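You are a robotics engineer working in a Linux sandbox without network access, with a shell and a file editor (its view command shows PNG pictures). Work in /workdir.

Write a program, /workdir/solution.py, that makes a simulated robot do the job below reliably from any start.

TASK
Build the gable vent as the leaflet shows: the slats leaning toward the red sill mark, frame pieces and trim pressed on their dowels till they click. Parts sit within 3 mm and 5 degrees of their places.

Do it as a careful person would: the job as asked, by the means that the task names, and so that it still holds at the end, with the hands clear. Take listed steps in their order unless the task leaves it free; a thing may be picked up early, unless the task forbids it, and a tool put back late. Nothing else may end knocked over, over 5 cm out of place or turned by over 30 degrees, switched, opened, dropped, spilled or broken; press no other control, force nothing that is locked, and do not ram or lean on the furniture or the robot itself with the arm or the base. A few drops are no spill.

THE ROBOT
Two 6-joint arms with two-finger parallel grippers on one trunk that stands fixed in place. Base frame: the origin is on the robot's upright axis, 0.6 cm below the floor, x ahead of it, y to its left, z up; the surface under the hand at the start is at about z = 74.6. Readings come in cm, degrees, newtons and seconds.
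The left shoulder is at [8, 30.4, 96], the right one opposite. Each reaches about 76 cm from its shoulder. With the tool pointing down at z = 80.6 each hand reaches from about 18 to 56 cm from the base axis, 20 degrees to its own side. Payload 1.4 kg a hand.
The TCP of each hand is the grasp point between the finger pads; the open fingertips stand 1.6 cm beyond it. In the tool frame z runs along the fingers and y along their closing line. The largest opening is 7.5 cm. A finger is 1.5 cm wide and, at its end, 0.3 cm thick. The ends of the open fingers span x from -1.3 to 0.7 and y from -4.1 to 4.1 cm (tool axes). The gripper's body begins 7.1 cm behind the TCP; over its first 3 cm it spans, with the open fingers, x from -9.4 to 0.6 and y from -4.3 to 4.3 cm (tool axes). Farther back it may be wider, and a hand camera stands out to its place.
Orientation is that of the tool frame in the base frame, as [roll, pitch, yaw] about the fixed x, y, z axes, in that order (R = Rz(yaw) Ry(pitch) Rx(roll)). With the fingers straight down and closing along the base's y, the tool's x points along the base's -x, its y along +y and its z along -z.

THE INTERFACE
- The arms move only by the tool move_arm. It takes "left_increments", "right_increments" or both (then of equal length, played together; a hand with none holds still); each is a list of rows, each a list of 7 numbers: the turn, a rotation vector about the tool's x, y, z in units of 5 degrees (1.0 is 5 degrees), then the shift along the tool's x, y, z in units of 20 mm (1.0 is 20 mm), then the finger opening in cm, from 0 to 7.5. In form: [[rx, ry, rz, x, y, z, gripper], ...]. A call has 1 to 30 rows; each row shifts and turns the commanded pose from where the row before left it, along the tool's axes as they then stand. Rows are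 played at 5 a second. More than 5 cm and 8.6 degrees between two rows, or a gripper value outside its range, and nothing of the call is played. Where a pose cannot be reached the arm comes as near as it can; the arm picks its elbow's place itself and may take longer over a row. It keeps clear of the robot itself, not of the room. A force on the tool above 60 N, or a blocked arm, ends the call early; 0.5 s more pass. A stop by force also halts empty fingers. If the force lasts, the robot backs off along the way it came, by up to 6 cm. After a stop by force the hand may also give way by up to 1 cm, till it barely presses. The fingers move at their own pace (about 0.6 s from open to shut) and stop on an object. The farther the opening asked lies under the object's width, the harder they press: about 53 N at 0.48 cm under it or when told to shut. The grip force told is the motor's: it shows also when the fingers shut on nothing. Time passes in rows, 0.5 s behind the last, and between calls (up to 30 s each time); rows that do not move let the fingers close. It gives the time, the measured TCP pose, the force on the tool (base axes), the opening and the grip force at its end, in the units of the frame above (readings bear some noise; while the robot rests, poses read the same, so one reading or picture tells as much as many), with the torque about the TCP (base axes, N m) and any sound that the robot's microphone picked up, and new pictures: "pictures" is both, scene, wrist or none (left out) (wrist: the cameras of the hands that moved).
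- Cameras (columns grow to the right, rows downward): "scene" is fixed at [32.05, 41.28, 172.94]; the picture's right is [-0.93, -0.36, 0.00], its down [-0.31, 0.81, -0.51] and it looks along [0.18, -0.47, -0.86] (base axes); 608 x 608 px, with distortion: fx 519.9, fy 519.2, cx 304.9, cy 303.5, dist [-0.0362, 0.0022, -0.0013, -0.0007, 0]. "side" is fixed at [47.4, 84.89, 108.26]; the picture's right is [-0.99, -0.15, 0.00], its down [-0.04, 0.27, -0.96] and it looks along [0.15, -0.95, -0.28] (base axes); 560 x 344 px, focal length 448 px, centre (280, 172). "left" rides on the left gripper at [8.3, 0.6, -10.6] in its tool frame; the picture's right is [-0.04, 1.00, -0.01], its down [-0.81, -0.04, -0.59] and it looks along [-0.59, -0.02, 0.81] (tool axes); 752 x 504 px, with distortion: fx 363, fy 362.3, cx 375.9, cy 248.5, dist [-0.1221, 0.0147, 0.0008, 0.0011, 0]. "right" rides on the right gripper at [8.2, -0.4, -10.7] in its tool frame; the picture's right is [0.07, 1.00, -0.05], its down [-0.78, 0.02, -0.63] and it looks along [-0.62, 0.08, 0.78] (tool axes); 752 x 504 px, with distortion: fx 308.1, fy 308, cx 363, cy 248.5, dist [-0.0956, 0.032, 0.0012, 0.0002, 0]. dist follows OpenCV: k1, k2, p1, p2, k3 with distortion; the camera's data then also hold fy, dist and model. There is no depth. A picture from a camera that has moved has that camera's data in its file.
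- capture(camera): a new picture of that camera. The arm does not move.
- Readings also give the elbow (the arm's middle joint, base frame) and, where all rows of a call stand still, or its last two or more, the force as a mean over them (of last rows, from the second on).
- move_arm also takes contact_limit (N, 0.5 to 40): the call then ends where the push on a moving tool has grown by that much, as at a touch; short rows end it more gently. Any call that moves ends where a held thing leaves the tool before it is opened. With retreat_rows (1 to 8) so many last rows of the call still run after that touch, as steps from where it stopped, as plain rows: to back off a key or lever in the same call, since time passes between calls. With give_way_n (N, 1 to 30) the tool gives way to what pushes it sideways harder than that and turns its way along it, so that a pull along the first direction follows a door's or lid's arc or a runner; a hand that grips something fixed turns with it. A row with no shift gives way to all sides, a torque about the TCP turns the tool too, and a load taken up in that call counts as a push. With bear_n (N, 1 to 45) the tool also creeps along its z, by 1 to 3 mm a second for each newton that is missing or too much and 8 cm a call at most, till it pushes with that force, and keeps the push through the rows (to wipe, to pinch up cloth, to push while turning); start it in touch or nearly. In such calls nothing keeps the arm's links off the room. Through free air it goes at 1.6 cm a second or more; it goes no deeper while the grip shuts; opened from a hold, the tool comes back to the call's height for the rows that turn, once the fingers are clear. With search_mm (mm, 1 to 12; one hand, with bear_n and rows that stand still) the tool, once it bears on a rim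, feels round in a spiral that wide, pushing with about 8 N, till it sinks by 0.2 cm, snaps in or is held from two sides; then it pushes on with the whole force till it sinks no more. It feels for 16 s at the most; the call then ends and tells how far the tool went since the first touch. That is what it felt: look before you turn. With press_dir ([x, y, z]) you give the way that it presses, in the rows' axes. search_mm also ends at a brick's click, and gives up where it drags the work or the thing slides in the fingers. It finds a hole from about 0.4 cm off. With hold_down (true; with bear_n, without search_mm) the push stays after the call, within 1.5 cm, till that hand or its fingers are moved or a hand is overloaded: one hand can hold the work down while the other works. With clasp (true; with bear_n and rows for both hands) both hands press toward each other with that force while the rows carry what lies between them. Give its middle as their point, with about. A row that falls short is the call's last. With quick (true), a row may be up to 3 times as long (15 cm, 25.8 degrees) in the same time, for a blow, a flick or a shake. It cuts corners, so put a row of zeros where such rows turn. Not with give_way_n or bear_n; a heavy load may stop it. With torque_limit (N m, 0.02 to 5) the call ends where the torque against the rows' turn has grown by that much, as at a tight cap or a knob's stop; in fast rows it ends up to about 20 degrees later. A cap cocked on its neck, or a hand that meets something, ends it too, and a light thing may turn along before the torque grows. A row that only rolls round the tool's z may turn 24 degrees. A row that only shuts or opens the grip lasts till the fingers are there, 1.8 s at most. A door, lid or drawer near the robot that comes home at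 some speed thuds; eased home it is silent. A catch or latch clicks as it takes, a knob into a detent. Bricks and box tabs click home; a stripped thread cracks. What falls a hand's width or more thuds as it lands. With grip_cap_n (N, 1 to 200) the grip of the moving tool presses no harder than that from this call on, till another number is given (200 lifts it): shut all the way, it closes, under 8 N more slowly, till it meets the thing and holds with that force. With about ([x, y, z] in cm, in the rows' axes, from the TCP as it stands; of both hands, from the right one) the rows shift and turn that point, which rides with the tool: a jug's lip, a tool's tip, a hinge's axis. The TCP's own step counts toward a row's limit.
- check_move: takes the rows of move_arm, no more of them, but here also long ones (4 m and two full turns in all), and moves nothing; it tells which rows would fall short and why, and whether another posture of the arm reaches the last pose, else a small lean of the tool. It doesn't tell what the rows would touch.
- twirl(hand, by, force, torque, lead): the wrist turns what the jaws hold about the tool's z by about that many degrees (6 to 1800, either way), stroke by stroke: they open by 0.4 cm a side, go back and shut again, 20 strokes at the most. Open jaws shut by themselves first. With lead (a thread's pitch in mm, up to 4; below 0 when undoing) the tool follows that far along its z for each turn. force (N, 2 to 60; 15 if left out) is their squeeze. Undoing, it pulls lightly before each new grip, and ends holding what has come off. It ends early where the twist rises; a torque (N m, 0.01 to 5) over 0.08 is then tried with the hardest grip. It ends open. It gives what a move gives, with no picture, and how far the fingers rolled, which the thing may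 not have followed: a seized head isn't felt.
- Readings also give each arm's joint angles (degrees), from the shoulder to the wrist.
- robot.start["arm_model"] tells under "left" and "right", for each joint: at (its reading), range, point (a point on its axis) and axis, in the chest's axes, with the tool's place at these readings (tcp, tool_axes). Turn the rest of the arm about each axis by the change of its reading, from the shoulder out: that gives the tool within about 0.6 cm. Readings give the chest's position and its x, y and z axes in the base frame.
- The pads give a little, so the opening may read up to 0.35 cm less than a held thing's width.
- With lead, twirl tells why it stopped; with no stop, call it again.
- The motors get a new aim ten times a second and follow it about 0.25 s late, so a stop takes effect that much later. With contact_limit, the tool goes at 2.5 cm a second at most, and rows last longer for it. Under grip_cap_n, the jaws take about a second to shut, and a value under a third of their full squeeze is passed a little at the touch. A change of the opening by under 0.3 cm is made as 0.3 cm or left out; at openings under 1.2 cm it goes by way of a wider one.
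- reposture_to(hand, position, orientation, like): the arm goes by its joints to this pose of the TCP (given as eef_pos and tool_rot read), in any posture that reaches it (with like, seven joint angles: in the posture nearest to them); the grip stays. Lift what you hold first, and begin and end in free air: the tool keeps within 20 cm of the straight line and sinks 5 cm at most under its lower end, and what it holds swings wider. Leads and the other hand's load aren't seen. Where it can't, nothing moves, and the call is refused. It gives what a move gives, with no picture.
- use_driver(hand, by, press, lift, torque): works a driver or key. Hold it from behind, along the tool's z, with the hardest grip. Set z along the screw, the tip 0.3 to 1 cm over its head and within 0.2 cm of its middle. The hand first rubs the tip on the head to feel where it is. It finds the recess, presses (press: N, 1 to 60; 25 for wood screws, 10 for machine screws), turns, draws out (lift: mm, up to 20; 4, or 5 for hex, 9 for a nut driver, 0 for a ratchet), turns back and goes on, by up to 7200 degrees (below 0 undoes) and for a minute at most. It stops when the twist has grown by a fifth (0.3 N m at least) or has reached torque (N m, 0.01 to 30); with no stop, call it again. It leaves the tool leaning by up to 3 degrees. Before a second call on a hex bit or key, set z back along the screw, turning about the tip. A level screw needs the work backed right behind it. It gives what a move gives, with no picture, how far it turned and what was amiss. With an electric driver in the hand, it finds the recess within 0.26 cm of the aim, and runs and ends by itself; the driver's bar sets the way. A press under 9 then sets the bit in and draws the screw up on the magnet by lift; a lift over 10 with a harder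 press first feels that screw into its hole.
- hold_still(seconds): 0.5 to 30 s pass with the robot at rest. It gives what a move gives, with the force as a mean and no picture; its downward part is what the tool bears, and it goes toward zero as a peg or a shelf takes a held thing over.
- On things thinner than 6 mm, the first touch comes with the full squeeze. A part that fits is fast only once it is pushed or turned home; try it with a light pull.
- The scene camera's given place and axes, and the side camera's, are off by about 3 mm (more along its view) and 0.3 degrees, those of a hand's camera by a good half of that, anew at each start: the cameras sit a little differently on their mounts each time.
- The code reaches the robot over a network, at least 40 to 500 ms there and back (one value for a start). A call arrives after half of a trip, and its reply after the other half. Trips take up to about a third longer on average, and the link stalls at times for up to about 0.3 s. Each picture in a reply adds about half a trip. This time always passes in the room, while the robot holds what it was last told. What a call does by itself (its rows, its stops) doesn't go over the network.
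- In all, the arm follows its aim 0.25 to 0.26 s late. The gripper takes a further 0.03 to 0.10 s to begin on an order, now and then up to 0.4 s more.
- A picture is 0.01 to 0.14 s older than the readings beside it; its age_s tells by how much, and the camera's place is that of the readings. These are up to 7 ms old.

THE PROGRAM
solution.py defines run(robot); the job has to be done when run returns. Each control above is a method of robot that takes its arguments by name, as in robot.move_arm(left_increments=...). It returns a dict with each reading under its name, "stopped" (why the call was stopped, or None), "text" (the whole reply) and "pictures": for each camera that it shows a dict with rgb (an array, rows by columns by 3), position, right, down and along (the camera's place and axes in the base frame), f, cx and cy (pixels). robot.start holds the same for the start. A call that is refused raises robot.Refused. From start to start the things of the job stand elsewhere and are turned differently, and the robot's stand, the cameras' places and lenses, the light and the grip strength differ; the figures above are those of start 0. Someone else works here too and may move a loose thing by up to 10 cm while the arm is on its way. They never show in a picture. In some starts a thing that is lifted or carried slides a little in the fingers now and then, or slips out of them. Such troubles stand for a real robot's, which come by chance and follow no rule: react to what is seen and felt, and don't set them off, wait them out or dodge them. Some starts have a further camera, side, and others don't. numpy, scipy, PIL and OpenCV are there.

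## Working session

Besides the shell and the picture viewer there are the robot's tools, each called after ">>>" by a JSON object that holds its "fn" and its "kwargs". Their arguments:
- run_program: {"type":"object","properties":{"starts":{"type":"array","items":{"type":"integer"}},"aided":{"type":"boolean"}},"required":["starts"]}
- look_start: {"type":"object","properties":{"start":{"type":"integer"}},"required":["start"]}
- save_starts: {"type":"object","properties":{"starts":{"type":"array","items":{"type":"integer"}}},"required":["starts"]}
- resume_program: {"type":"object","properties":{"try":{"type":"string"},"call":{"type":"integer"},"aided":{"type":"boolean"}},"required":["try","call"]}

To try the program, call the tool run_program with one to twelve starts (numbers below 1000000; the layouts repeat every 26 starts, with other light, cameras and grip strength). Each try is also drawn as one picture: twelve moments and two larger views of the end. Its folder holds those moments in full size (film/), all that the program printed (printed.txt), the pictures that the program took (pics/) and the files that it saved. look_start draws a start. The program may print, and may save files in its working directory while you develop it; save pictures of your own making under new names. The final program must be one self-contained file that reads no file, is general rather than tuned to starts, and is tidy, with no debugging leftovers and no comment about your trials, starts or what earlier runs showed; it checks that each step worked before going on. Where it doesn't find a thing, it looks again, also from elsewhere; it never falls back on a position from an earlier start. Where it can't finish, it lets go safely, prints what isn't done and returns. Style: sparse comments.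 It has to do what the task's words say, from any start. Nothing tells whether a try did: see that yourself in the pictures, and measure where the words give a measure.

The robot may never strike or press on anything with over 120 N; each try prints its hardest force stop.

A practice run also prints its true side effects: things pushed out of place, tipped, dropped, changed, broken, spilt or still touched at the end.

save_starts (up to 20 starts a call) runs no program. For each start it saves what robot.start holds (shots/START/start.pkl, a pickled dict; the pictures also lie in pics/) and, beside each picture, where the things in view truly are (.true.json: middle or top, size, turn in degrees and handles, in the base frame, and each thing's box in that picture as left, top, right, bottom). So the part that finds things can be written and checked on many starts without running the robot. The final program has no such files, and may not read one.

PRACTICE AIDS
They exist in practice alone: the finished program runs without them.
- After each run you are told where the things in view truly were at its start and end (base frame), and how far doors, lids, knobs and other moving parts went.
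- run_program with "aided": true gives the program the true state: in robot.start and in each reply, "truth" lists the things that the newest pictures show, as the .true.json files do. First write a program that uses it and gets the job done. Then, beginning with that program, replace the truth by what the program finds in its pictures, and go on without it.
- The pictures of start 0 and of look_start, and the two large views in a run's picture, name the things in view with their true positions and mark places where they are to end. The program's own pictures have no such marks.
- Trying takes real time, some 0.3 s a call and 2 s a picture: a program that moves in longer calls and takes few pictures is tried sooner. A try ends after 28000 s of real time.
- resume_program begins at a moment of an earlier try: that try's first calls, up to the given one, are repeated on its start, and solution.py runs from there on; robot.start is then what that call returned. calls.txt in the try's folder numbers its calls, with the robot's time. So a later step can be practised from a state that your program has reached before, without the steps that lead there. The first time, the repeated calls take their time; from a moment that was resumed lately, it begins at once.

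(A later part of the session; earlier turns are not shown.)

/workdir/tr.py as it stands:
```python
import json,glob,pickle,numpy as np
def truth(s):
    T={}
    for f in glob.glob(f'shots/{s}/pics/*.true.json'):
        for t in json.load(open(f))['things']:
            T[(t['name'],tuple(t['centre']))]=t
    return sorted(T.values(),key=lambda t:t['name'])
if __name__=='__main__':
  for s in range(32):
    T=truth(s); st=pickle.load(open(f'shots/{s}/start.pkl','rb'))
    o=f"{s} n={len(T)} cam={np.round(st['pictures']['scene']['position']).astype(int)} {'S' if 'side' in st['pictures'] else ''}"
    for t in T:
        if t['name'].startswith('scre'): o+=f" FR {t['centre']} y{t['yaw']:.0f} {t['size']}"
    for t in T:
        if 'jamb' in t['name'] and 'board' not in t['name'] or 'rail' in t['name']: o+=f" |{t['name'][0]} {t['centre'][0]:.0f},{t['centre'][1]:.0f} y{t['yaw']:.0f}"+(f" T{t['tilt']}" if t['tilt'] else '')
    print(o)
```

```bash
cd /workdir && python3 -c "
from tr import *
for s in range(32):
    T=truth(s); o=f'{s}'
    for t in T:
        if 'trim' in t['name'] or 'cedar' in t['name']: o+=f\" |{t['name'][0]} {t['centre'][0]:.0f},{t['centre'][1]:.0f} y{t['yaw']:.0f}\"+(f\" T{t['tilt']}\" if t['tilt'] else '')
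    print(o)
S={}
for s in range(32):
    for t in truth(s): S.setdefault(t['name'],set()).add(tuple(t['size']))
for k in S: print(k,S[k])
"
```

```text
0 |c 33,-38 y98 |c 37,-37 y90 |c 40,-37 y90 |c 44,-37 y90 |c 47,-37 y90 |l 56,31 y-91 |l 49,24 y82 |s 35,-51 y12 |s 61,-53 y104 T14
1 |c 38,-26 y82 |c 42,-27 y82 |c 45,-28 y82 |c 49,-28 y82 |c 51,-28 y82 |l 49,43 y-74 |l 45,34 y99 |s 40,-43 y-157 |s 68,-38 y72 T9
2 |c 35,-24 y98 |c 38,-23 y98 |c 42,-23 y-82 |c 45,-22 y98 |c 48,-22 y98 |l 40,46 y88 |l 38,40 y91 |s 39,-39 y38 |s 68,-32 y-177 T4
3 |c 33,-38 y96 |c 36,-38 y96 |c 40,-37 y96 |c 43,-37 y96 |c 47,-37 y96 |l 51,32 y82 |l 46,25 y81 |s 36,-54 y113 |s 54,-50 y-173
4 |c 34,-28 y90 |c 38,-28 y90 |c 41,-28 y90 |c 44,-30 y91 |c 49,-28 y90 |l 60,42 y60 T5 |l 55,31 y90 |s 45,-44 y177 |s 66,-41 y-12 T5
5 |c 38,-29 y73 |c 41,-30 y73 |c 45,-31 y73 |c 48,-32 y73 |c 52,-33 y73 |l 52,35 y75 |l 50,29 y80 |s 43,-48 y148 |s 56,-49 y-49
6 |c 35,-26 y97 |c 39,-26 y97 |c 43,-26 y97 |c 47,-25 y97 |c 50,-25 y97 |l 42,40 y94 |l 42,32 y-87 |s 52,-42 y-20 |s 67,-35 y-7 T7
7 |c 36,-38 y80 |c 39,-38 y81 |c 43,-39 y81 |c 47,-40 y81 |c 50,-40 y81 |l 48,30 y-87 |l 52,22 y87 |s 34,-52 y-176 |s 52,-56 y170
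8 |c 28,-33 y90 |c 32,-33 y90 |c 36,-33 y90 |c 40,-33 y90 |c 43,-33 y90 |l 49,36 y93 |l 48,29 y-86 |s 35,-51 y29 |s 46,-48 y-96
9 |c 33,-26 y84 |c 37,-26 y84 |c 41,-27 y-96 |c 44,-30 y84 |c 48,-28 y84 |l 43,42 y68 |l 43,32 y81 |s 37,-43 y97 |s 51,-44 y83
10 |c 35,-24 y102 |c 38,-24 y102 |c 42,-23 y102 |c 46,-22 y102 |c 49,-21 y102 |l 48,47 y-69 |l 44,37 y101 |s 44,-40 y-128 |s 59,-37 y85
11 |c 36,-30 y81 |c 39,-31 y81 |c 42,-32 y81 |c 46,-32 y80 |c 48,-34 y73 |l 52,43 y110 |l 47,33 y98 |s 36,-46 y-104 |s 58,-50 y142
12 |c 30,-26 y90 |c 33,-26 y90 |c 37,-26 y90 |c 41,-26 y90 |c 44,-26 y90 |l 47,40 y93 |l 46,32 y-85 |s 35,-43 y-154 |s 48,-41 y42
13 |c 28,-32 y83 |c 32,-33 y83 |c 35,-33 y82 |c 39,-34 y83 |c 42,-34 y83 |l 55,33 y86 |l 47,23 y-114 |s 31,-50 y-88 |s 48,-51 y81
14 |c 37,-25 y79 |c 41,-26 y79 |c 44,-26 y79 |c 48,-27 y79 |c 51,-29 y79 |l 45,37 y98 |l 46,31 y100 |s 40,-40 y134 |s 61,-44 y140
15 |c 41,-36 y92 |c 45,-36 y92 |c 48,-36 y92 |c 52,-38 y91 |c 56,-36 y92 |l 59,38 y-68 |l 47,27 y-93 |s 48,-50 y179 |s 72,-49 y162 T7
16 |c 28,-34 y78 |c 32,-34 y78 |c 35,-38 y80 |c 39,-36 y78 |c 43,-37 y78 |l 46,32 y80 |l 45,24 y-99 |s 31,-50 y1 |s 54,-54 y-38 T7
17 |c 40,-28 y84 |c 43,-26 y85 |c 47,-26 y85 |c 50,-26 y85 |c 54,-27 y85 |l 50,35 y99 |l 49,29 y96 |s 45,-44 y130 T7 |s 63,-44 y-84
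18 |c 34,-24 y94 |c 38,-24 y94 |c 42,-24 y94 |c 46,-24 y94 |c 50,-23 y94 |l 46,45 y83 |l 45,37 y85 |s 48,-40 y-2 |s 60,-39 y78
19 |c 25,-28 y85 |c 29,-28 y85 |c 32,-30 y92 |c 36,-29 y85 |c 40,-29 y85 |l 49,39 y-96 |l 47,34 y-97 |s 33,-50 y-95 T5 |s 51,-45 y171
20 |c 30,-31 y77 |c 34,-32 y77 |c 38,-33 y77 |c 41,-33 y77 |c 45,-34 y77 |l 46,31 y-82 |l 46,24 y99 |s 34,-48 y-2 |s 47,-53 y149
21 |c 35,-25 y92 |c 39,-25 y92 |c 42,-25 y92 |c 46,-25 y92 |c 50,-25 y92 |l 45,43 y97 |l 46,35 y102 |s 38,-40 y22 |s 63,-41 y-164
22 |c 27,-27 y87 |c 31,-27 y87 |c 34,-28 y87 |c 38,-28 y87 |c 42,-28 y87 |l 43,40 y80 |l 46,30 y85 |s 30,-41 y-22 |s 58,-39 y-99 T11
23 |c 32,-34 y85 |c 36,-34 y85 |c 39,-35 y85 |c 43,-35 y85 |c 47,-35 y85 |l 50,37 y84 |l 49,29 y-95 |s 31,-51 y-89 |s 51,-53 y-47
24 |c 35,-35 y86 |c 39,-37 y85 |c 42,-36 y86 |c 46,-36 y86 |c 50,-36 y86 |l 73,23 y56 |l 59,24 y-126 |s 33,-53 y-104 T7 |s 58,-54 y-55
25 |c 23,-31 y90 |c 26,-31 y90 |c 30,-31 y90 |c 34,-31 y90 |c 37,-31 y90 |l 40,40 y94 |l 40,32 y93 |s 29,-48 y-41 |s 54,-46 y46 T6
26 |c 33,-38 y98 |c 37,-37 y90 |c 40,-37 y90 |c 44,-37 y90 |c 47,-37 y90 |l 56,31 y-91 |l 49,24 y82 |s 35,-51 y12 |s 61,-53 y104 T14
27 |c 38,-26 y82 |c 42,-27 y82 |c 45,-28 y82 |c 49,-28 y82 |c 51,-28 y82 |l 49,43 y-74 |l 45,34 y99 |s 40,-43 y-157 |s 68,-38 y73 T9
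28 |c 35,-24 y98 |c 38,-23 y98 |c 42,-23 y-82 |c 45,-22 y98 |c 48,-22 y98 |l 40,46 y88 |l 38,40 y91 |s 39,-39 y38 |s 68,-32 y-177 T4
29 |c 33,-38 y96 |c 36,-38 y96 |c 40,-38 y96 |c 43,-37 y96 |c 47,-37 y96 |l 51,32 y82 |l 46,25 y81 |s 36,-54 y113 |s 54,-50 y-173
30 |c 34,-28 y90 |c 38,-28 y90 |c 41,-28 y90 |c 44,-30 y91 |c 49,-28 y90 |l 60,42 y60 T5 |l 55,31 y90 |s 45,-44 y177 |s 66,-41 y-12 T5
31 |c 38,-29 y73 |c 41,-30 y73 |c 45,-31 y73 |c 48,-32 y73 |c 52,-33 y73 |l 52,35 y75 |l 50,29 y80 |s 43,-48 y148 |s 56,-49 y-49
cedar slat {(15.1, 0.8, 5.2), (15.1, 0.8, 5.1), (15.7, 0.8, 5.4), (15.2, 0.8, 5.2), (14.8, 0.7, 5.1), (14.6, 0.7, 5.0), (15.8, 0.8, 5.4), (15.6, 0.8, 5.3), (15.5, 0.8, 5.3), (15.3, 0.8, 5.2), (14.7, 0.7, 5.0)}
frame rail {(13.7, 1.9, 5.7), (13.6, 1.9, 5.6), (14.0, 1.9, 5.8), (13.6, 1.8, 5.6), (14.6, 2.0, 6.1), (14.5, 2.0, 6.0), (14.6, 2.0, 6.0), (14.3, 1.9, 5.9), (14.2, 1.9, 5.9), (14.1, 1.9, 5.8), (14.1, 1.9, 5.9), (14.7, 2.0, 6.1), (13.8, 1.9, 5.7), (14.4, 2.0, 6.0)}
jamb board {(25.2, 29.8, 4.7), (26.4, 31.3, 4.9), (25.9, 30.7, 4.8), (26.8, 31.7, 5.0), (26.2, 31.1, 4.9), (25.1, 29.8, 4.6), (26.1, 30.9, 4.8), (26.5, 31.4, 4.9), (25.7, 30.5, 4.8), (26.9, 31.9, 5.0), (26.5, 31.5, 4.9), (25.0, 29.6, 4.6), (26.0, 30.8, 4.8), (26.7, 31.7, 4.9), (26.9, 31.8, 5.0), (25.3, 29.9, 4.7), (25.8, 30.5, 4.8), (25.3, 30.0, 4.7)}
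left jamb {(2.4, 26.5, 6.0), (2.2, 25.1, 5.7), (2.3, 25.9, 5.8), (2.2, 25.2, 5.7), (2.3, 26.0, 5.9), (2.3, 26.2, 5.9), (2.4, 26.7, 6.0), (2.3, 26.4, 6.0), (2.2, 25.0, 5.6), (2.3, 25.7, 5.8), (2.3, 25.9, 5.9), (2.3, 26.1, 5.9), (2.2, 25.3, 5.7), (2.4, 26.8, 6.0), (2.3, 25.8, 5.8), (2.4, 26.9, 6.1)}
long trim {(3.7, 27.0, 1.5), (3.8, 27.7, 1.5), (4.0, 28.9, 1.6), (3.8, 27.9, 1.5), (3.9, 28.2, 1.6), (3.7, 27.2, 1.5), (3.9, 28.4, 1.6), (3.9, 28.0, 1.5), (3.8, 27.6, 1.5), (3.8, 27.8, 1.5), (3.7, 27.1, 1.5), (3.7, 26.8, 1.5), (3.9, 27.9, 1.5), (3.9, 28.5, 1.6), (4.0, 28.7, 1.6)}
right jamb {(2.4, 26.5, 6.0), (2.2, 25.1, 5.7), (2.3, 25.9, 5.8), (2.2, 25.2, 5.7), (2.3, 26.0, 5.9), (2.3, 26.2, 5.9), (2.4, 26.7, 6.0), (2.3, 26.4, 6.0), (2.2, 25.0, 5.6), (2.3, 25.7, 5.8), (2.3, 25.9, 5.9), (2.3, 26.1, 5.9), (2.2, 25.3, 5.7), (2.4, 26.8, 6.0), (2.3, 25.8, 5.8), (2.4, 26.9, 6.1)}
screened back frame {(22.1, 28.1, 2.2), (22.7, 28.9, 2.2), (23.3, 29.7, 2.3), (22.6, 28.8, 2.2), (22.9, 29.1, 2.2), (23.2, 29.5, 2.3), (22.5, 28.6, 2.2), (21.8, 27.8, 2.1), (21.9, 27.9, 2.1), (23.4, 29.7, 2.3), (22.7, 28.8, 2.2), (22.0, 28.0, 2.1), (23.1, 29.4, 2.3), (23.5, 29.9, 2.3), (22.6, 28.7, 2.2), (21.8, 27.7, 2.1), (22.8, 29.0, 2.2)}
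short trim {(12.8, 3.7, 1.5), (13.4, 3.9, 1.6), (13.2, 3.9, 1.5), (13.1, 3.8, 1.5), (13.3, 3.9, 1.6), (12.6, 3.7, 1.5), (12.7, 3.7, 1.5), (13.6, 4.0, 1.6), (13.5, 4.0, 1.6), (13.0, 3.8, 1.5), (13.2, 3.8, 1.5)}
slat board {(25.2, 29.8, 4.7), (26.4, 31.3, 4.9), (25.9, 30.7, 4.8), (26.8, 31.7, 5.0), (26.2, 31.1, 4.9), (25.1, 29.8, 4.6), (26.1, 30.9, 4.8), (26.5, 31.4, 4.9), (25.7, 30.5, 4.8), (26.9, 31.9, 5.0), (26.5, 31.5, 4.9), (25.0, 29.6, 4.6), (26.0, 30.8, 4.8), (26.7, 31.7, 4.9), (26.9, 31.8, 5.0), (25.3, 29.9, 4.7), (25.8, 30.5, 4.8), (25.3, 30.0, 4.7)}
```

```bash
cd /workdir && cat > cam.py <<'E'
import numpy as np, cv2
def project(c,P):
    P=np.asarray(P,float)-np.asarray(c['position'])
    z=P@np.asarray(c['along']); x=P@np.asarray(c['right'])/z; y=P@np.asarray(c['down'])/z
    k1,k2,p1,p2,k3=c.get('dist',[0]*5)
    r=x*x+y*y; g=1+r*(k1+r*(k2+r*k3))
    xd=x*g+2*p1*x*y+p2*(r+2*x*x); yd=y*g+p1*(r+2*y*y)+2*p2*x*y
    return np.stack([c['f']*xd+c['cx'],c.get('fy',c['f'])*yd+c['cy']],-1)
def top(c,z,x0=20,x1=85,y0=-65,y1=55,k=6):
    X,Y=np.meshgrid(np.arange(x1,x0,-1/k),np.arange(y1,y0,-1/k),indexing='ij')
    uv=project(c,np.stack([X,Y,X*0+z],-1)).astype(np.float32)
    return cv2.remap(c['rgb'],uv[...,0],uv[...,1],cv2.INTER_CUBIC)
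E
python3 -c "
from tr import *
from cam import *
ims=[]
for s in range(26):
    st=pickle.load(open(f'shots/{s}/start.pkl','rb'))
    z=[t for t in truth(s) if t['name'][0:3]=='scr'][0]['foot_top_z'][0]
    im=top(st['pictures']['scene'],z+2,k=5); cv2.putText(im,str(s),(5,25),0,1,(255,255,0),2); ims.append(im)
ims.append(ims[0]*0)
for g,(a,b) in enumerate([(0,12),(12,27)]):
    M=np.vstack([np.hstack(ims[i:i+3]) for i in range(a,b,3)]); cv2.imwrite(f'v/top{g}.png',M[...,::-1])
"
```

```text
(no output)
```

View /workdir/v/top0.png

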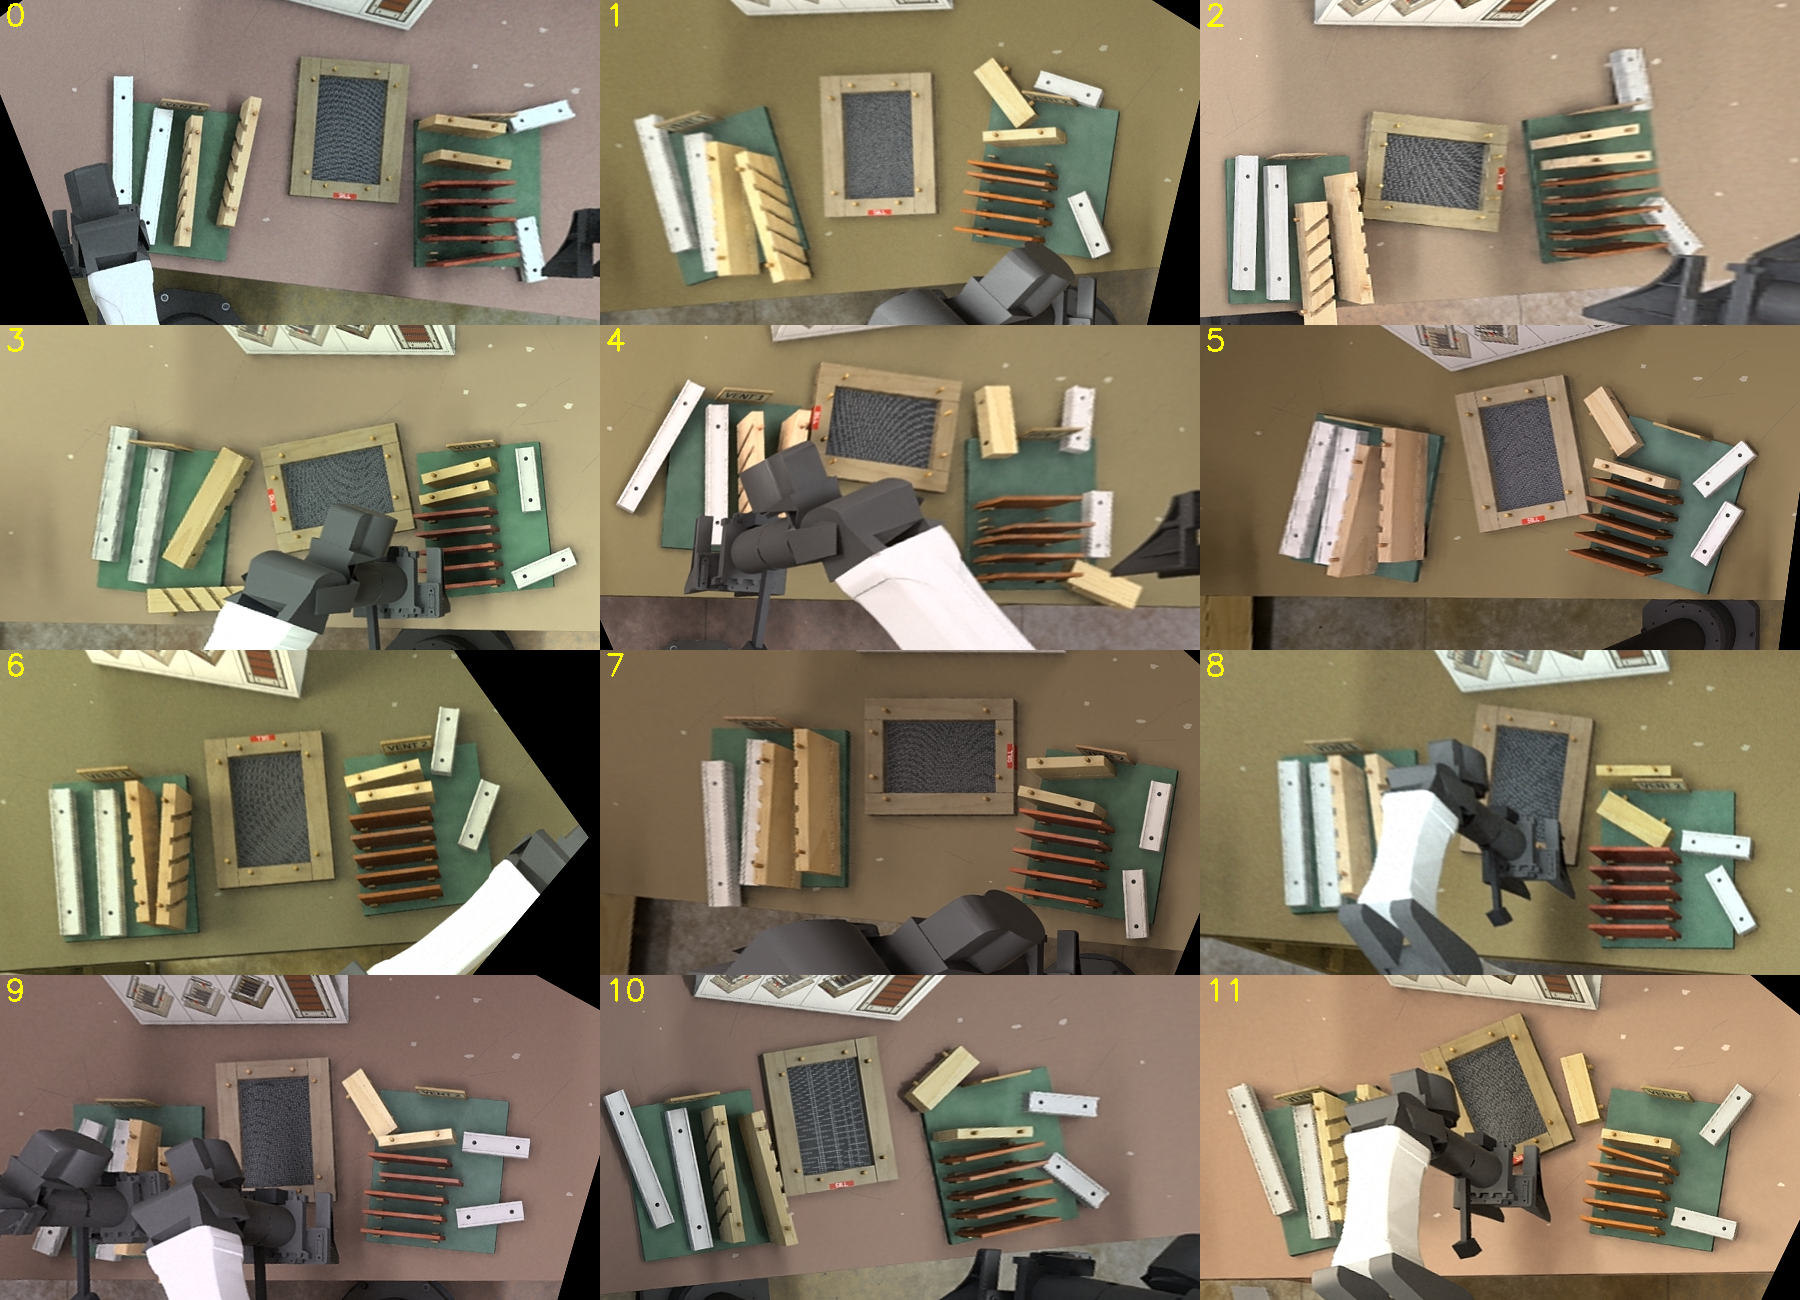

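View /workdir/v/top1.png

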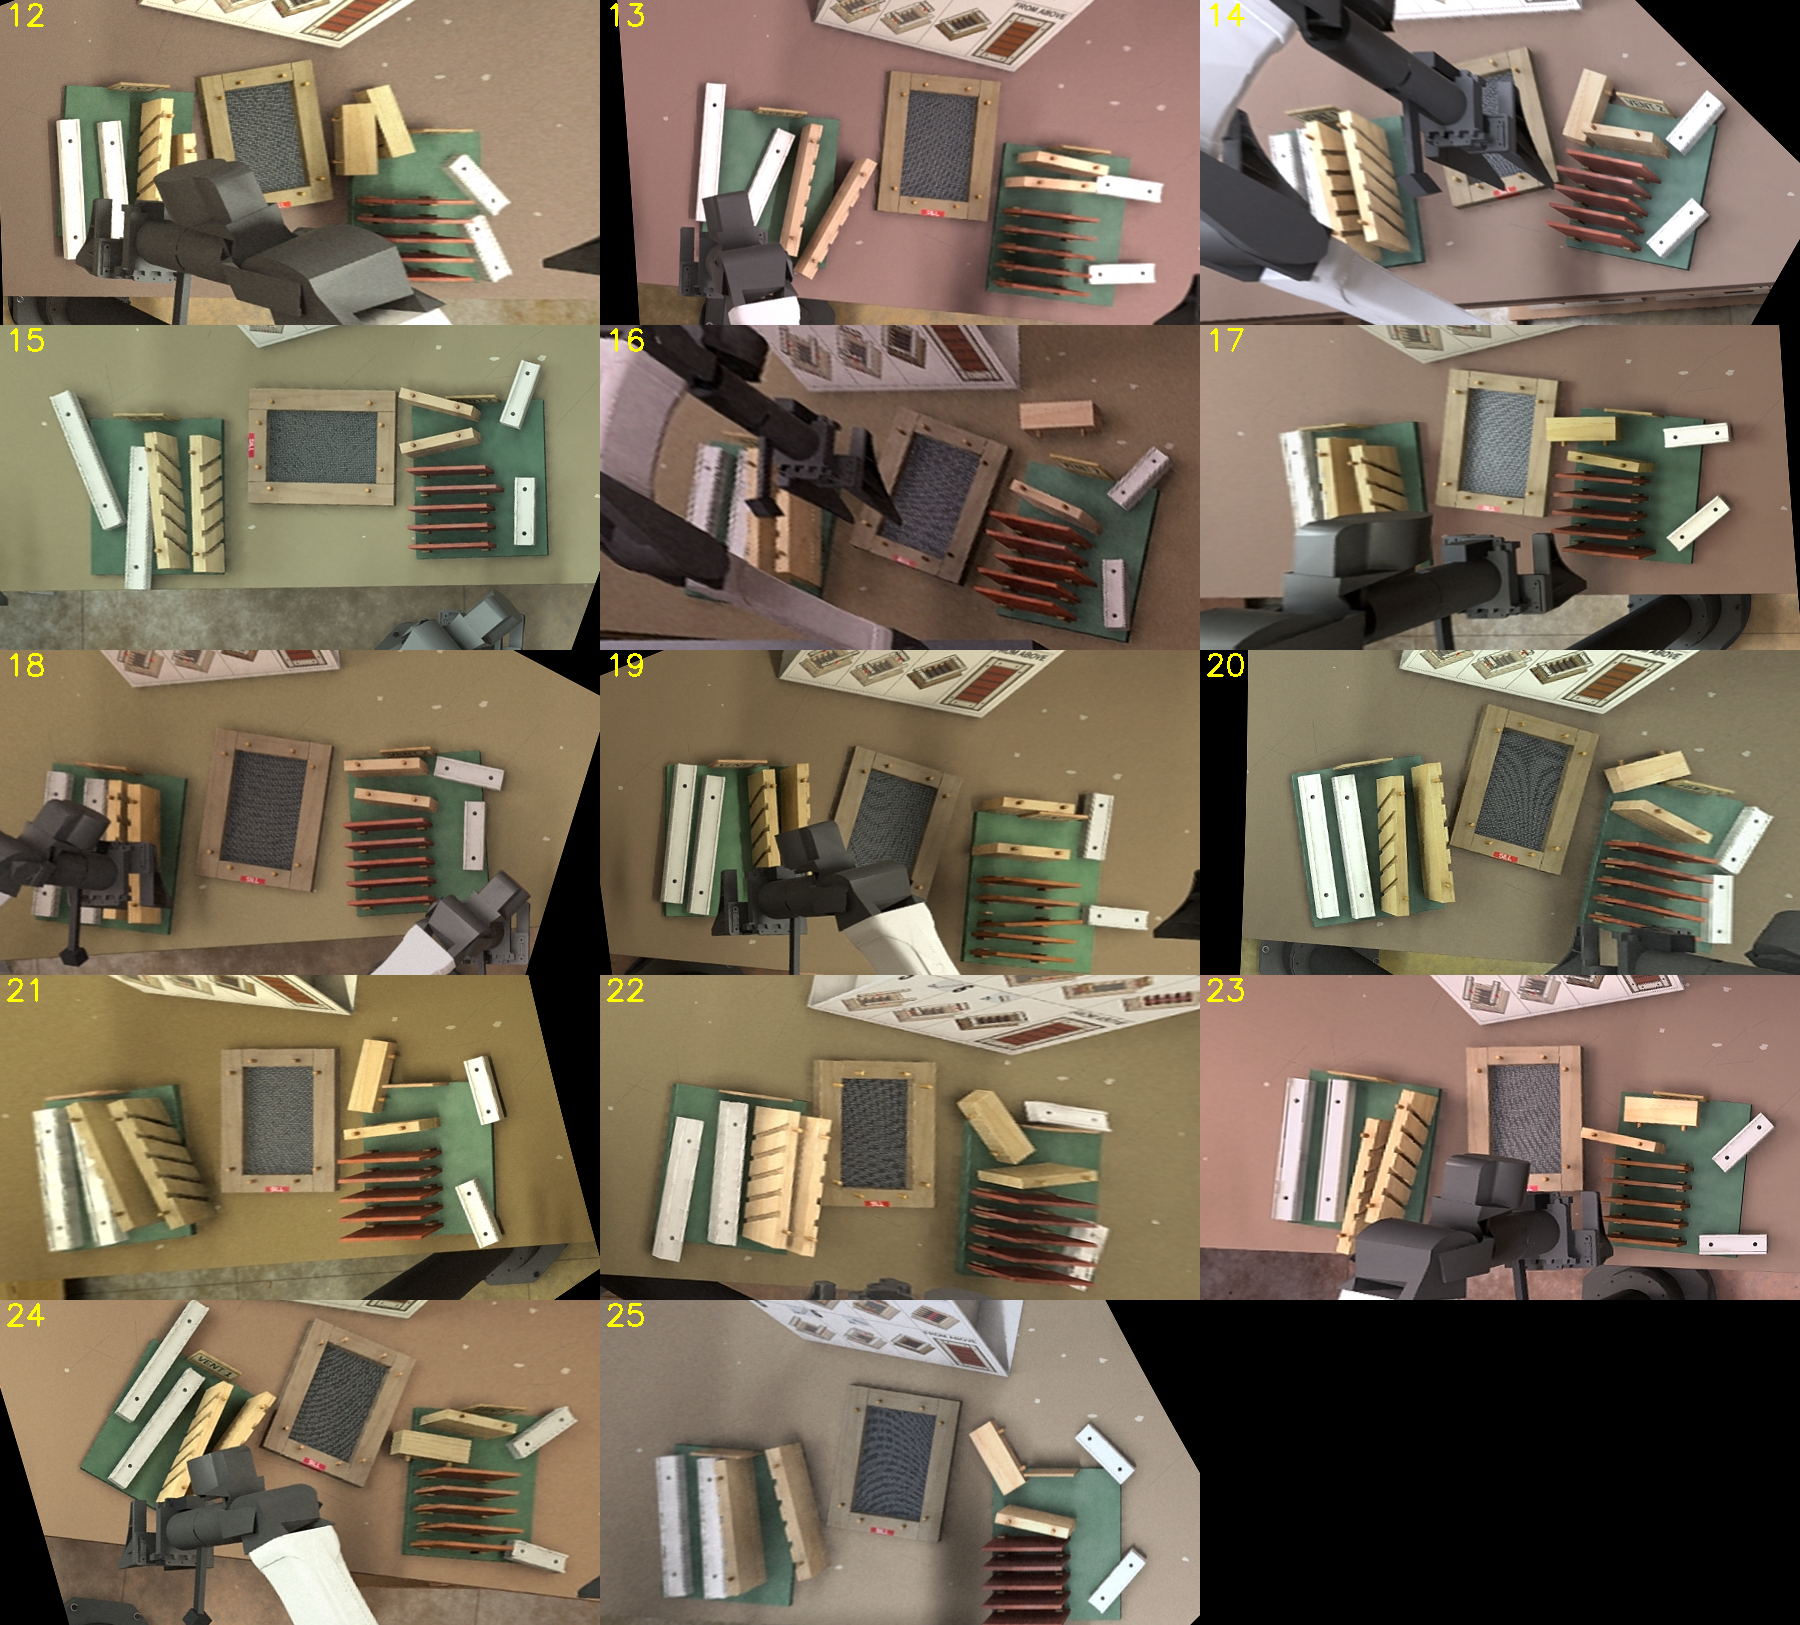

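```bash
cd /workdir && python3 -c "
import pickle,numpy as np
np.set_printoptions(precision=3,suppress=True,linewidth=150)
from scipy.spatial.transform import Rotation as Ro
for s in [0,1,2,7]:
    st=pickle.load(open(f'shots/{s}/start.pkl','rb'))
    print(s,st['chest position'],st['chest axes'],st['left_eef_pos'],st['right_eef_pos'],st['left_tool_rot'])
    for h in ['left','right']:
        m=st['arm_model'][h]
        q0=np.array([0,0,0,90,90,90,0.])
        T=np.eye(4); pts=[];ax=[]
        for i in [0,1,3,4,5,6]:
            a=np.array(m['axis'][i]);p=np.array(m['point'][i])
            pts.append(T[:3,:3]@p+T[:3,3]);ax.append(T[:3,:3]@a)
            R=Ro.from_rotvec(a/np.linalg.norm(a)*np.radians(q0[i]-m['at'][i])).as_matrix()
            M=np.eye(4);M[:3,:3]=R;M[:3,3]=p-R@p;T=T@M
        if s<2: print(h,np.hstack([pts,ax]),T[:3,:3]@m['tcp']+T[:3,3],(T[:3,:3]@np.array(m['tool_axes']).T).ravel())
for s in range(32):
    st=pickle.load(open(f'shots/{s}/start.pkl','rb'))
    o=f'{s} {st[\"chest position\"]} sc f{st[\"pictures\"][\"scene\"][\"f\"]:.0f} {st[\"pictures\"][\"scene\"][\"rgb\"].shape[:2]}'
    for h in ['left','right']:
        c=st['pictures'][h];R=Ro.from_euler('xyz',st[h+'_tool_rot'],degrees=True).as_matrix()
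        o+=f' {np.round(R.T@(c[\"position\"]-st[h+\"_eef_pos\"]),1)} {np.round(R.T@c[\"along\"],2)} f{c[\"f\"]:.0f} {c[\"rgb\"].shape[:2]}'
    print(o)
"
cat > solution.py <<'E'
import os, time
def run(robot):
    print(os.getcwd(), os.listdir('.'), os.path.exists('/workdir/tr.py'))
    t=time.time(); r=robot.move_arm(left_increments=[[0,0,0,0,0,-0.5,7.5]]*5); print(time.time()-t, r['text'], list(r))
    t=time.time(); r=robot.move_arm(left_increments=[[0,0,0,-0.2,0,0,7.5]]*30); print(time.time()-t)
    t=time.time(); r=robot.capture(camera='left'); print(time.time()-t, r['text'], list(r), r['truth'][:2])
    t=time.time(); r=robot.capture(camera='scene'); print(time.time()-t)
    t=time.time(); r=robot.check_move(left_increments=[[0,0,0,-10,0,0,7.5]]*2); print(time.time()-t, r['text'], list(r))
    t=time.time(); r=robot.hold_still(seconds=1); print(time.time()-t, r['text'], list(r))
E
```

```text
0 [-0.0, 0.01, 96.01] [[1.0, 0.0, 0.0], [0.0, 1.0, 0.0], [0.0, 0.0, 1.0]] [31.14, 36.66, 96.09] [30.37, -39.44, 96.2] [179.0, -0.6, -179.6]
left [[ 6.    30.    -4.09   0.     0.    -1.   ]
 [ 8.004 29.997  0.     0.     1.     0.   ]
 [ 7.997 29.995 26.4    0.     1.     0.   ]
 [32.499 29.997 32.401  0.     1.    -0.   ]
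 [36.451 30.004 24.999  1.    -0.     0.   ]
 [32.5   29.998 21.47  -0.    -0.     1.   ]] [28.103 30.001  8.37 ] [-1. -0.  0.  0.  1.  0. -0. -0. -1.]
right [[  6.    -30.     -4.09    0.      0.      1.   ]
 [  8.005 -30.001   0.     -0.      1.      0.   ]
 [  7.997 -29.997  26.404  -0.      1.     -0.   ]
 [ 32.501 -29.995  32.401  -0.      1.     -0.   ]
 [ 36.452 -30.     24.997  -1.     -0.      0.   ]
 [ 32.498 -29.996  21.47   -0.     -0.     -1.   ]] [ 28.099 -30.005   8.371] [-1. -0. -0. -0.  1. -0.  0. -0. -1.]
1 [0.0, -0.02, 96.0] [[1.0, 0.0, 0.0], [0.0, 1.0, 0.0], [0.0, 0.0, 1.0]] [29.29, 41.52, 95.48] [21.99, -49.91, 101.98] [179.7, -0.2, -179.7]
left [[ 6.    30.    -4.09   0.     0.    -1.   ]
 [ 8.    29.997 -0.    -0.     1.     0.   ]
 [ 7.999 29.996 26.397 -0.     1.    -0.   ]
 [32.5   29.997 32.404 -0.     1.    -0.   ]
 [36.446 30.008 25.001  1.     0.     0.   ]
 [32.501 30.004 21.473 -0.    -0.     1.   ]] [28.107 30.006  8.375] [-1. -0.  0. -0.  1.  0. -0.  0. -1.]
right [[  6.    -30.     -4.09    0.      0.      1.   ]
 [  8.001 -30.001   0.      0.      1.      0.   ]
 [  8.002 -29.999  26.398   0.      1.     -0.   ]
 [ 32.495 -30.003  32.403   0.      1.     -0.   ]
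 [ 36.451 -30.006  24.998  -1.      0.     -0.   ]
 [ 32.496 -30.007  21.472   0.     -0.     -1.   ]] [ 28.102 -30.007   8.376] [-1.  0.  0.  0.  1. -0. -0. -0. -1.]
2 [0.02, -0.0, 96.01] [[1.0, 0.0, 0.0], [0.0, 1.0, 0.0], [0.0, 0.0, 1.0]] [26.96, 5.77, 96.61] [35.19, -18.09, 96.68] [179.7, 0.9, 179.9]
7 [0.01, 0.0, 96.01] [[1.0, 0.0, 0.0], [0.0, 1.0, 0.0], [0.0, 0.0, 1.0]] [30.92, 36.74, 95.4] [18.04, -53.55, 101.34] [179.1, -1.1, -179.8]
0 [-0.0, 0.01, 96.01] sc f520 (608, 608) [  8.2   0.6 -10.7] [-0.59 -0.02  0.81] f363 (504, 752) [  8.1  -0.3 -10.8] [-0.62  0.08  0.78] f308 (504, 752)
1 [0.0, -0.02, 96.0] sc f572 (608, 608) [  8.1   0.4 -11.1] [-0.57 -0.02  0.82] f446 (504, 752) [  8.3  -0.1 -11.1] [-0.66  0.08  0.75] f367 (504, 752)
2 [0.02, -0.0, 96.01] sc f464 (608, 608) [  8.5   0.6 -11.1] [-0.66 -0.07  0.75] f339 (504, 752) [  8.6  -0.9 -11.1] [-0.58  0.06  0.81] f387 (504, 752)
3 [-0.0, -0.01, 96.02] sc f592 (608, 608) [  8.5   0.6 -11. ] [-0.55  0.02  0.84] f373 (504, 752) [  8.4  -0.5 -10.8] [-0.61  0.    0.8 ] f351 (504, 752)
4 [-0.0, -0.01, 95.99] sc f512 (608, 608) [  7.8   1.4 -10.7] [-0.62 -0.07  0.78] f384 (504, 752) [  8.6  -0.7 -11. ] [-0.66  0.08  0.75] f326 (504, 752)
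5 [-0.01, -0.01, 96.0] sc f599 (608, 608) [  8.3   1.2 -11. ] [-0.66 -0.02  0.76] f369 (504, 752) [  8.4  -0.8 -10.7] [-0.57  0.08  0.82] f376 (504, 752)
6 [0.01, 0.0, 96.0] sc f620 (608, 608) [  8.3   0.3 -11. ] [-0.65 -0.09  0.76] f366 (504, 752) [  8.2  -1.3 -11. ] [-0.56  0.06  0.83] f391 (504, 752)
7 [0.01, 0.0, 96.01] sc f591 (608, 608) [  8.4   0.5 -10.9] [-0.64 -0.04  0.77] f395 (504, 752) [  7.5  -1.  -10.9] [-0.62 -0.    0.78] f324 (504, 752)
8 [0.0, -0.0, 95.99] sc f770 (608, 608) [  8.    1.4 -10.8] [-0.63  0.    0.77] f350 (504, 752) [  7.8  -0.5 -11. ] [-0.59  0.04  0.8 ] f396 (504, 752)
9 [0.0, 0.0, 96.0] sc f566 (608, 608) [  8.4   1.4 -10.8] [-0.58 -0.12  0.81] f354 (504, 752) [  8.   -0.8 -11.2] [-0.61  0.04  0.79] f357 (504, 752)
10 [-0.01, -0.01, 96.01] sc f568 (608, 608) [  7.9   0.6 -11.2] [-0.54 -0.04  0.84] f339 (504, 752) [  8.   -1.2 -10.8] [-0.64  0.07  0.76] f327 (504, 752)
11 [0.0, -0.0, 96.0] sc f764 (608, 608) [  7.7   0.9 -10.9] [-0.64 -0.05  0.77] f360 (504, 752) [  7.9  -0.9 -10.7] [-0.65  0.12  0.75] f384 (504, 752)
12 [-0.0, -0.0, 95.99] sc f607 (608, 608) [  8.5   0.4 -11.2] [-0.55 -0.05  0.83] f355 (504, 752) [  7.8  -1.2 -11. ] [-0.54  0.07  0.84] f345 (504, 752)
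13 [0.01, -0.01, 96.01] sc f548 (608, 608) [  8.6   0.4 -10.8] [-0.62 -0.09  0.78] f373 (504, 752) [  8.5  -1.4 -11.2] [-0.58  0.05  0.81] f362 (504, 752)
14 [-0.0, -0.01, 96.02] sc f817 (608, 608) [  8.4   1.2 -10.7] [-0.59 -0.12  0.8 ] f357 (504, 752) [  8.4  -1.2 -11.2] [-0.56  0.08  0.82] f369 (504, 752)
15 [-0.02, -0.01, 96.0] sc f793 (608, 608) [  8.5   0.6 -10.8] [-0.65 -0.1   0.75] f286 (504, 752) [  7.8  -0.7 -10.8] [-0.63  0.11  0.77] f394 (504, 752)
16 [0.01, 0.01, 95.99] sc f801 (608, 608) [  7.4   1.  -10.6] [-0.58 -0.12  0.8 ] f340 (504, 752) [  7.6  -0.2 -10.9] [-0.56  0.06  0.83] f337 (504, 752)
17 [0.0, -0.01, 95.99] sc f523 (608, 608) [  8.4   1.4 -10.8] [-0.65 -0.03  0.76] f354 (504, 752) [  8.5  -1.2 -11.2] [-0.58  0.12  0.8 ] f344 (504, 752)
18 [-0.01, -0.02, 96.0] sc f785 (608, 608) [  8.2   0.7 -11.2] [-0.61 -0.05  0.79] f404 (504, 752) [  8.2  -1.  -10.8] [-0.63  0.1   0.77] f296 (504, 752)
19 [-0.01, -0.01, 96.01] sc f788 (608, 608) [  7.9   0.8 -10.7] [-0.64 -0.13  0.75] f330 (504, 752) [  8.2  -0.8 -11.3] [-0.62  0.12  0.77] f379 (504, 752)
20 [0.0, -0.0, 96.0] sc f580 (608, 608) [  7.5   1.4 -10.6] [-0.6  -0.02  0.8 ] f359 (504, 752) [  8.3  -0.2 -11.2] [-0.57  0.    0.82] f324 (504, 752)
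21 [-0.01, 0.01, 96.01] sc f631 (608, 608) [  8.1   1.1 -10.7] [-0.62 -0.07  0.78] f383 (504, 752) [  8.2  -0.2 -11. ] [-0.66  0.12  0.74] f351 (504, 752)
22 [0.01, -0.01, 96.0] sc f793 (608, 608) [  8.3   0.5 -10.6] [-0.57  0.    0.82] f331 (504, 752) [  8.1  -0.6 -11.1] [-0.67  0.07  0.74] f324 (504, 752)
23 [0.0, -0.0, 96.01] sc f532 (608, 608) [  7.7   0.5 -10.8] [-0.56 -0.04  0.83] f361 (504, 752) [  7.9  -0.5 -11.2] [-0.61  0.07  0.79] f391 (504, 752)
24 [0.02, -0.0, 96.0] sc f729 (608, 608) [  8.4   0.5 -11.2] [-0.62 -0.07  0.78] f319 (504, 752) [  8.3  -0.2 -10.8] [-0.58  0.01  0.82] f337 (504, 752)
25 [0.0, 0.02, 95.98] sc f573 (608, 608) [  8.4   0.5 -10.9] [-0.57 -0.03  0.82] f364 (504, 752) [  7.5  -0.3 -10.9] [-0.59 -0.01  0.81] f358 (504, 752)
26 [0.02, 0.01, 95.99] sc f601 (608, 608) [  8.3   0.7 -10.9] [-0.62 -0.11  0.77] f375 (504, 752) [  7.7  -0.2 -10.9] [-0.57  0.1   0.82] f366 (504, 752)
27 [0.01, -0.01, 95.99] sc f785 (608, 608) [  7.7   1.2 -10.8] [-0.66 -0.01  0.75] f374 (504, 752) [  7.9  -1.2 -11.2] [-0.6   0.03  0.8 ] f357 (504, 752)
28 [-0.01, -0.01, 96.0] sc f582 (608, 608) [  8.1   1.1 -11.2] [-0.56 -0.04  0.83] f371 (504, 752) [  7.9  -0.3 -11.1] [-0.64  0.04  0.77] f286 (504, 752)
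29 [0.0, 0.01, 96.0] sc f533 (608, 608) [  7.5   1.2 -10.7] [-0.59 -0.08  0.81] f352 (504, 752) [  7.7  -0.6 -10.7] [-0.56 -0.    0.83] f376 (504, 752)
30 [0.0, -0.0, 96.0] sc f702 (608, 608) [  7.5   1.  -10.7] [-0.6  -0.01  0.8 ] f317 (504, 752) [  8.   -0.3 -10.9] [-0.65  0.09  0.75] f403 (504, 752)
31 [0.0, 0.02, 96.0] sc f596 (608, 608) [  8.2   1.4 -11.2] [-0.62 -0.05  0.79] f356 (504, 752) [  8.4  -0.3 -10.7] [-0.6   0.03  0.8 ] f359 (504, 752)
```

>>> {"fn": "run_program", "kwargs": {"starts": [0], "aided": true}}

```text
start 0: the program ran to its end; ended at 9 s after 6 calls; force stops 0; side effects: none; picture: runs/003_start0/film.png
truly, at the start (base frame, cm): screened back frame middle [58.8, -15.2, 75.6], turned -94.0 degrees; cedar slat middle [32.6, -37.8, 77.9], turned 98.0 degrees; cedar slat middle [36.8, -36.8, 77.9], turned 90.0 degrees; cedar slat middle [40.3, -36.8, 77.9], turned 90.0 degrees; cedar slat middle [43.9, -36.8, 77.9], turned 90.0 degrees; cedar slat middle [47.4, -36.8, 77.9], turned 90.0 degrees; left jamb middle [47.8, 17.9, 78.2], turned 84.0 degrees; right jamb middle [51.5, 8.0, 78.2], turned -102.0 degrees; frame rail middle [51.9, -36.8, 78.2], turned -99.0 degrees; frame rail middle [58.8, -35.8, 78.2], turned 82.0 degrees; long trim middle [55.6, 30.6, 76.1], turned -91.0 degrees; long trim middle [49.3, 24.3, 76.1], turned 82.0 degrees; short trim middle [34.7, -50.7, 76.1], turned 12.0 degrees; short trim middle [61.3, -52.7, 76.1], turned 104.0 degrees; slat board middle [46.1, -41.3, 76.9], turned -90.0 degrees; jamb board middle [48.6, 20.4, 76.9], turned -97.0 degrees
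truly, at the end (base frame, cm): screened back frame middle [58.8, -15.2, 75.6], turned -94.0 degrees; cedar slat middle [32.6, -37.8, 77.9], turned 98.0 degrees; cedar slat middle [36.8, -36.8, 77.9], turned 90.0 degrees; cedar slat middle [40.3, -36.8, 77.9], turned 90.0 degrees; cedar slat middle [43.9, -36.8, 77.9], turned 90.0 degrees; cedar slat middle [47.4, -36.8, 77.9], turned 90.0 degrees; left jamb middle [47.8, 17.9, 78.2], turned 84.0 degrees; right jamb middle [51.5, 8.0, 78.2], turned -102.0 degrees; frame rail middle [51.9, -36.8, 78.2], turned -99.0 degrees; frame rail middle [58.8, -35.8, 78.2], turned 82.0 degrees; long trim middle [55.6, 30.6, 76.1], turned -91.0 degrees; long trim middle [49.3, 24.3, 76.1], turned 82.0 degrees; short trim middle [34.7, -50.7, 76.1], turned 12.0 degrees; short trim middle [61.3, -52.7, 76.1], turned 104.0 degrees; slat board middle [46.1, -41.3, 76.9], turned -90.0 degrees; jamb board middle [48.6, 20.4, 76.9], turned -97.0 degrees
ght_elbow: [10.62, -31.49, 122.21]
left joints allow a turn about the tool's z of: [110.0, -140.0]
chest position: [-0.0, 0.01, 96.01]
chest axes: [[1.0, 0.0, 0.0], [0.0, 1.0, 0.0], [0.0, 0.0, 1.0]] ['stopped', 'text', 'time_s', 'left_eef_pos', 'left_tool_rot', 'left_contact_force', 'left_wrist_torque', 'left_width', 'left_gripper_force', 'left_joint angles', 'left_elbow', 'right_eef_pos', 'right_tool_rot', 'right_contact_force', 'right_wrist_torque', 'right_width', 'right_gripper_force', 'right_joint angles', 'right_elbow', "left joints allow a turn about the tool's z of", 'chest position', 'chest axes', 'truth', 'pictures']
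1.9253721237182617
0.8359651565551758 taken ['stopped', 'text', 'taken', 'truth', 'pictures'] [{'name': 'screened back frame', 'centre': [58.8, -15.2, 75.6], 'size': [22.0, 28.0, 2.1], 'yaw': -94.0, 'tilt': 0, 'foot_top_z': [74.6, 76.7]}, {'name': 'cedar slat', 'centre': [32.6, -37.8, 77.9], 'size': [14.7, 0.7, 5.0], 'yaw': 98.0, 'tilt': 0, 'foot_top_z': [75.4, 80.4]}]
0.5444316864013672
0.1373128890991211 left hand would fall short: row 1, 2 (row 1: joint 4 at its end (1 is at the shoulder); short by 19.1 cm and 0.0 degrees; no clear posture reaches the last pose from here) ['stopped', 'text', 'left hand would fall short', 'truth', 'pictures']
0.6142332553863525 time_s: 8.5
left_eef_pos: [38.9, 36.74, 100.95]
left_tool_rot: [178.9, -0.1, -179.9]
left_contact_force: [-4.9, -0.3, -1.6]
left_mean force: [-4.33, -0.05, -2.13]
left_wrist_torque: [0.03, 0.01, -0.03]
left_width: 7.49
left_gripper_force: 0.0
left_joint angles: [-9.8, 25.0, 0.0, 67.2, 87.7, 91.1, -9.7]
left_elbow: [19.0, 32.2, 119.88]
right_eef_pos: [30.38, -39.42, 96.2]
right_tool_rot: [-179.2, 0.4, -179.1]
right_contact_force: [1.0, 0.6, -1.1]
right_mean force: [0.03, 0.15, 0.01]
right_wrist_torque: [-0.01, 0.04, 0.0]
right_width: 7.49
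right_gripper_force: 0.1
right_joint angles: [-17.7, 6.2, 0.0, 102.1, 71.1, 90.6, -18.5]
right_elbow: [10.62, -31.49, 122.21]
chest position: [-0.0, 0.01, 96.01]
chest axes: [[1.0, 0.0, 0.0], [0.0, 1.0, 0.0], [0.0, 0.0, 1.0]] ['stopped', 'text', 'time_s', 'left_eef_pos', 'left_tool_rot', 'left_contact_force', 'left_mean force', 'left_wrist_torque', 'left_width', 'left_gripper_force', 'left_joint angles', 'left_elbow', 'right_eef_pos', 'right_tool_rot', 'right_contact_force', 'right_mean force', 'right_wrist_torque', 'right_width', 'right_gripper_force', 'right_joint angles', 'right_elbow', 'chest position', 'chest axes', 'truth', 'pictures']
```

```bash
cd /workdir && ls -R runs/003_start0 | head -40; head -5 runs/003_start0/printed.txt; cat runs/003_start0/calls.txt | cut -c1-200; ls pics; python3 -c "import numba" ; which gcc g++ cc; python3 --version; python3 -c "import matplotlib"
```

```text
runs/003_start0:
calls.txt
film
film.png
pics
printed.txt
solution.py

runs/003_start0/film:
00_0s.png
01_0s.png
02_6s.png
03_6s.png
04_6s.png
05_6s.png
06_7s.png
07_7s.png
08_7s.png
09_7s.png
10_9s.png
11_9s.png

runs/003_start0/pics:
000_left.json
000_left.png
000_right.json
000_right.png
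000_scene.json
000_scene.png
000_side.json
000_side.png
004_left.json
004_left.png
005_scene.json
005_scene.png
/workdir/runs/003_start0 ['.link', 'solution.py', 'printed.txt', 'pics'] True
0.67718505859375 time_s: 1.6
left_eef_pos: [31.14, 36.57, 100.76]
left_tool_rot: [179.0, -0.7, -179.7]
left_contact_force: [-6.2, -1.2, -5.0]
1 1.6 s move_arm
2 6.4 s move_arm
3 6.5 s capture
4 6.7 s capture
5 6.9 s check_move
6 8.5 s hold_still
Python 3.13.15Traceback (most recent call last):
  File "<string>", line 1, in <module>
    import numba
ModuleNotFoundError: No module named 'numba'
which: no gcc in (/usr/local/sbin:/usr/local/bin:/usr/sbin:/usr/bin:/sbin:/bin)
which: no g++ in (/usr/local/sbin:/usr/local/bin:/usr/sbin:/usr/bin:/sbin:/bin)
which: no cc in (/usr/local/sbin:/usr/local/bin:/usr/sbin:/usr/bin:/sbin:/bin)
Traceback (most recent call last):
  File "<string>", line 1, in <module>
    import matplotlib
ModuleNotFoundError: No module named 'matplotlib'
```

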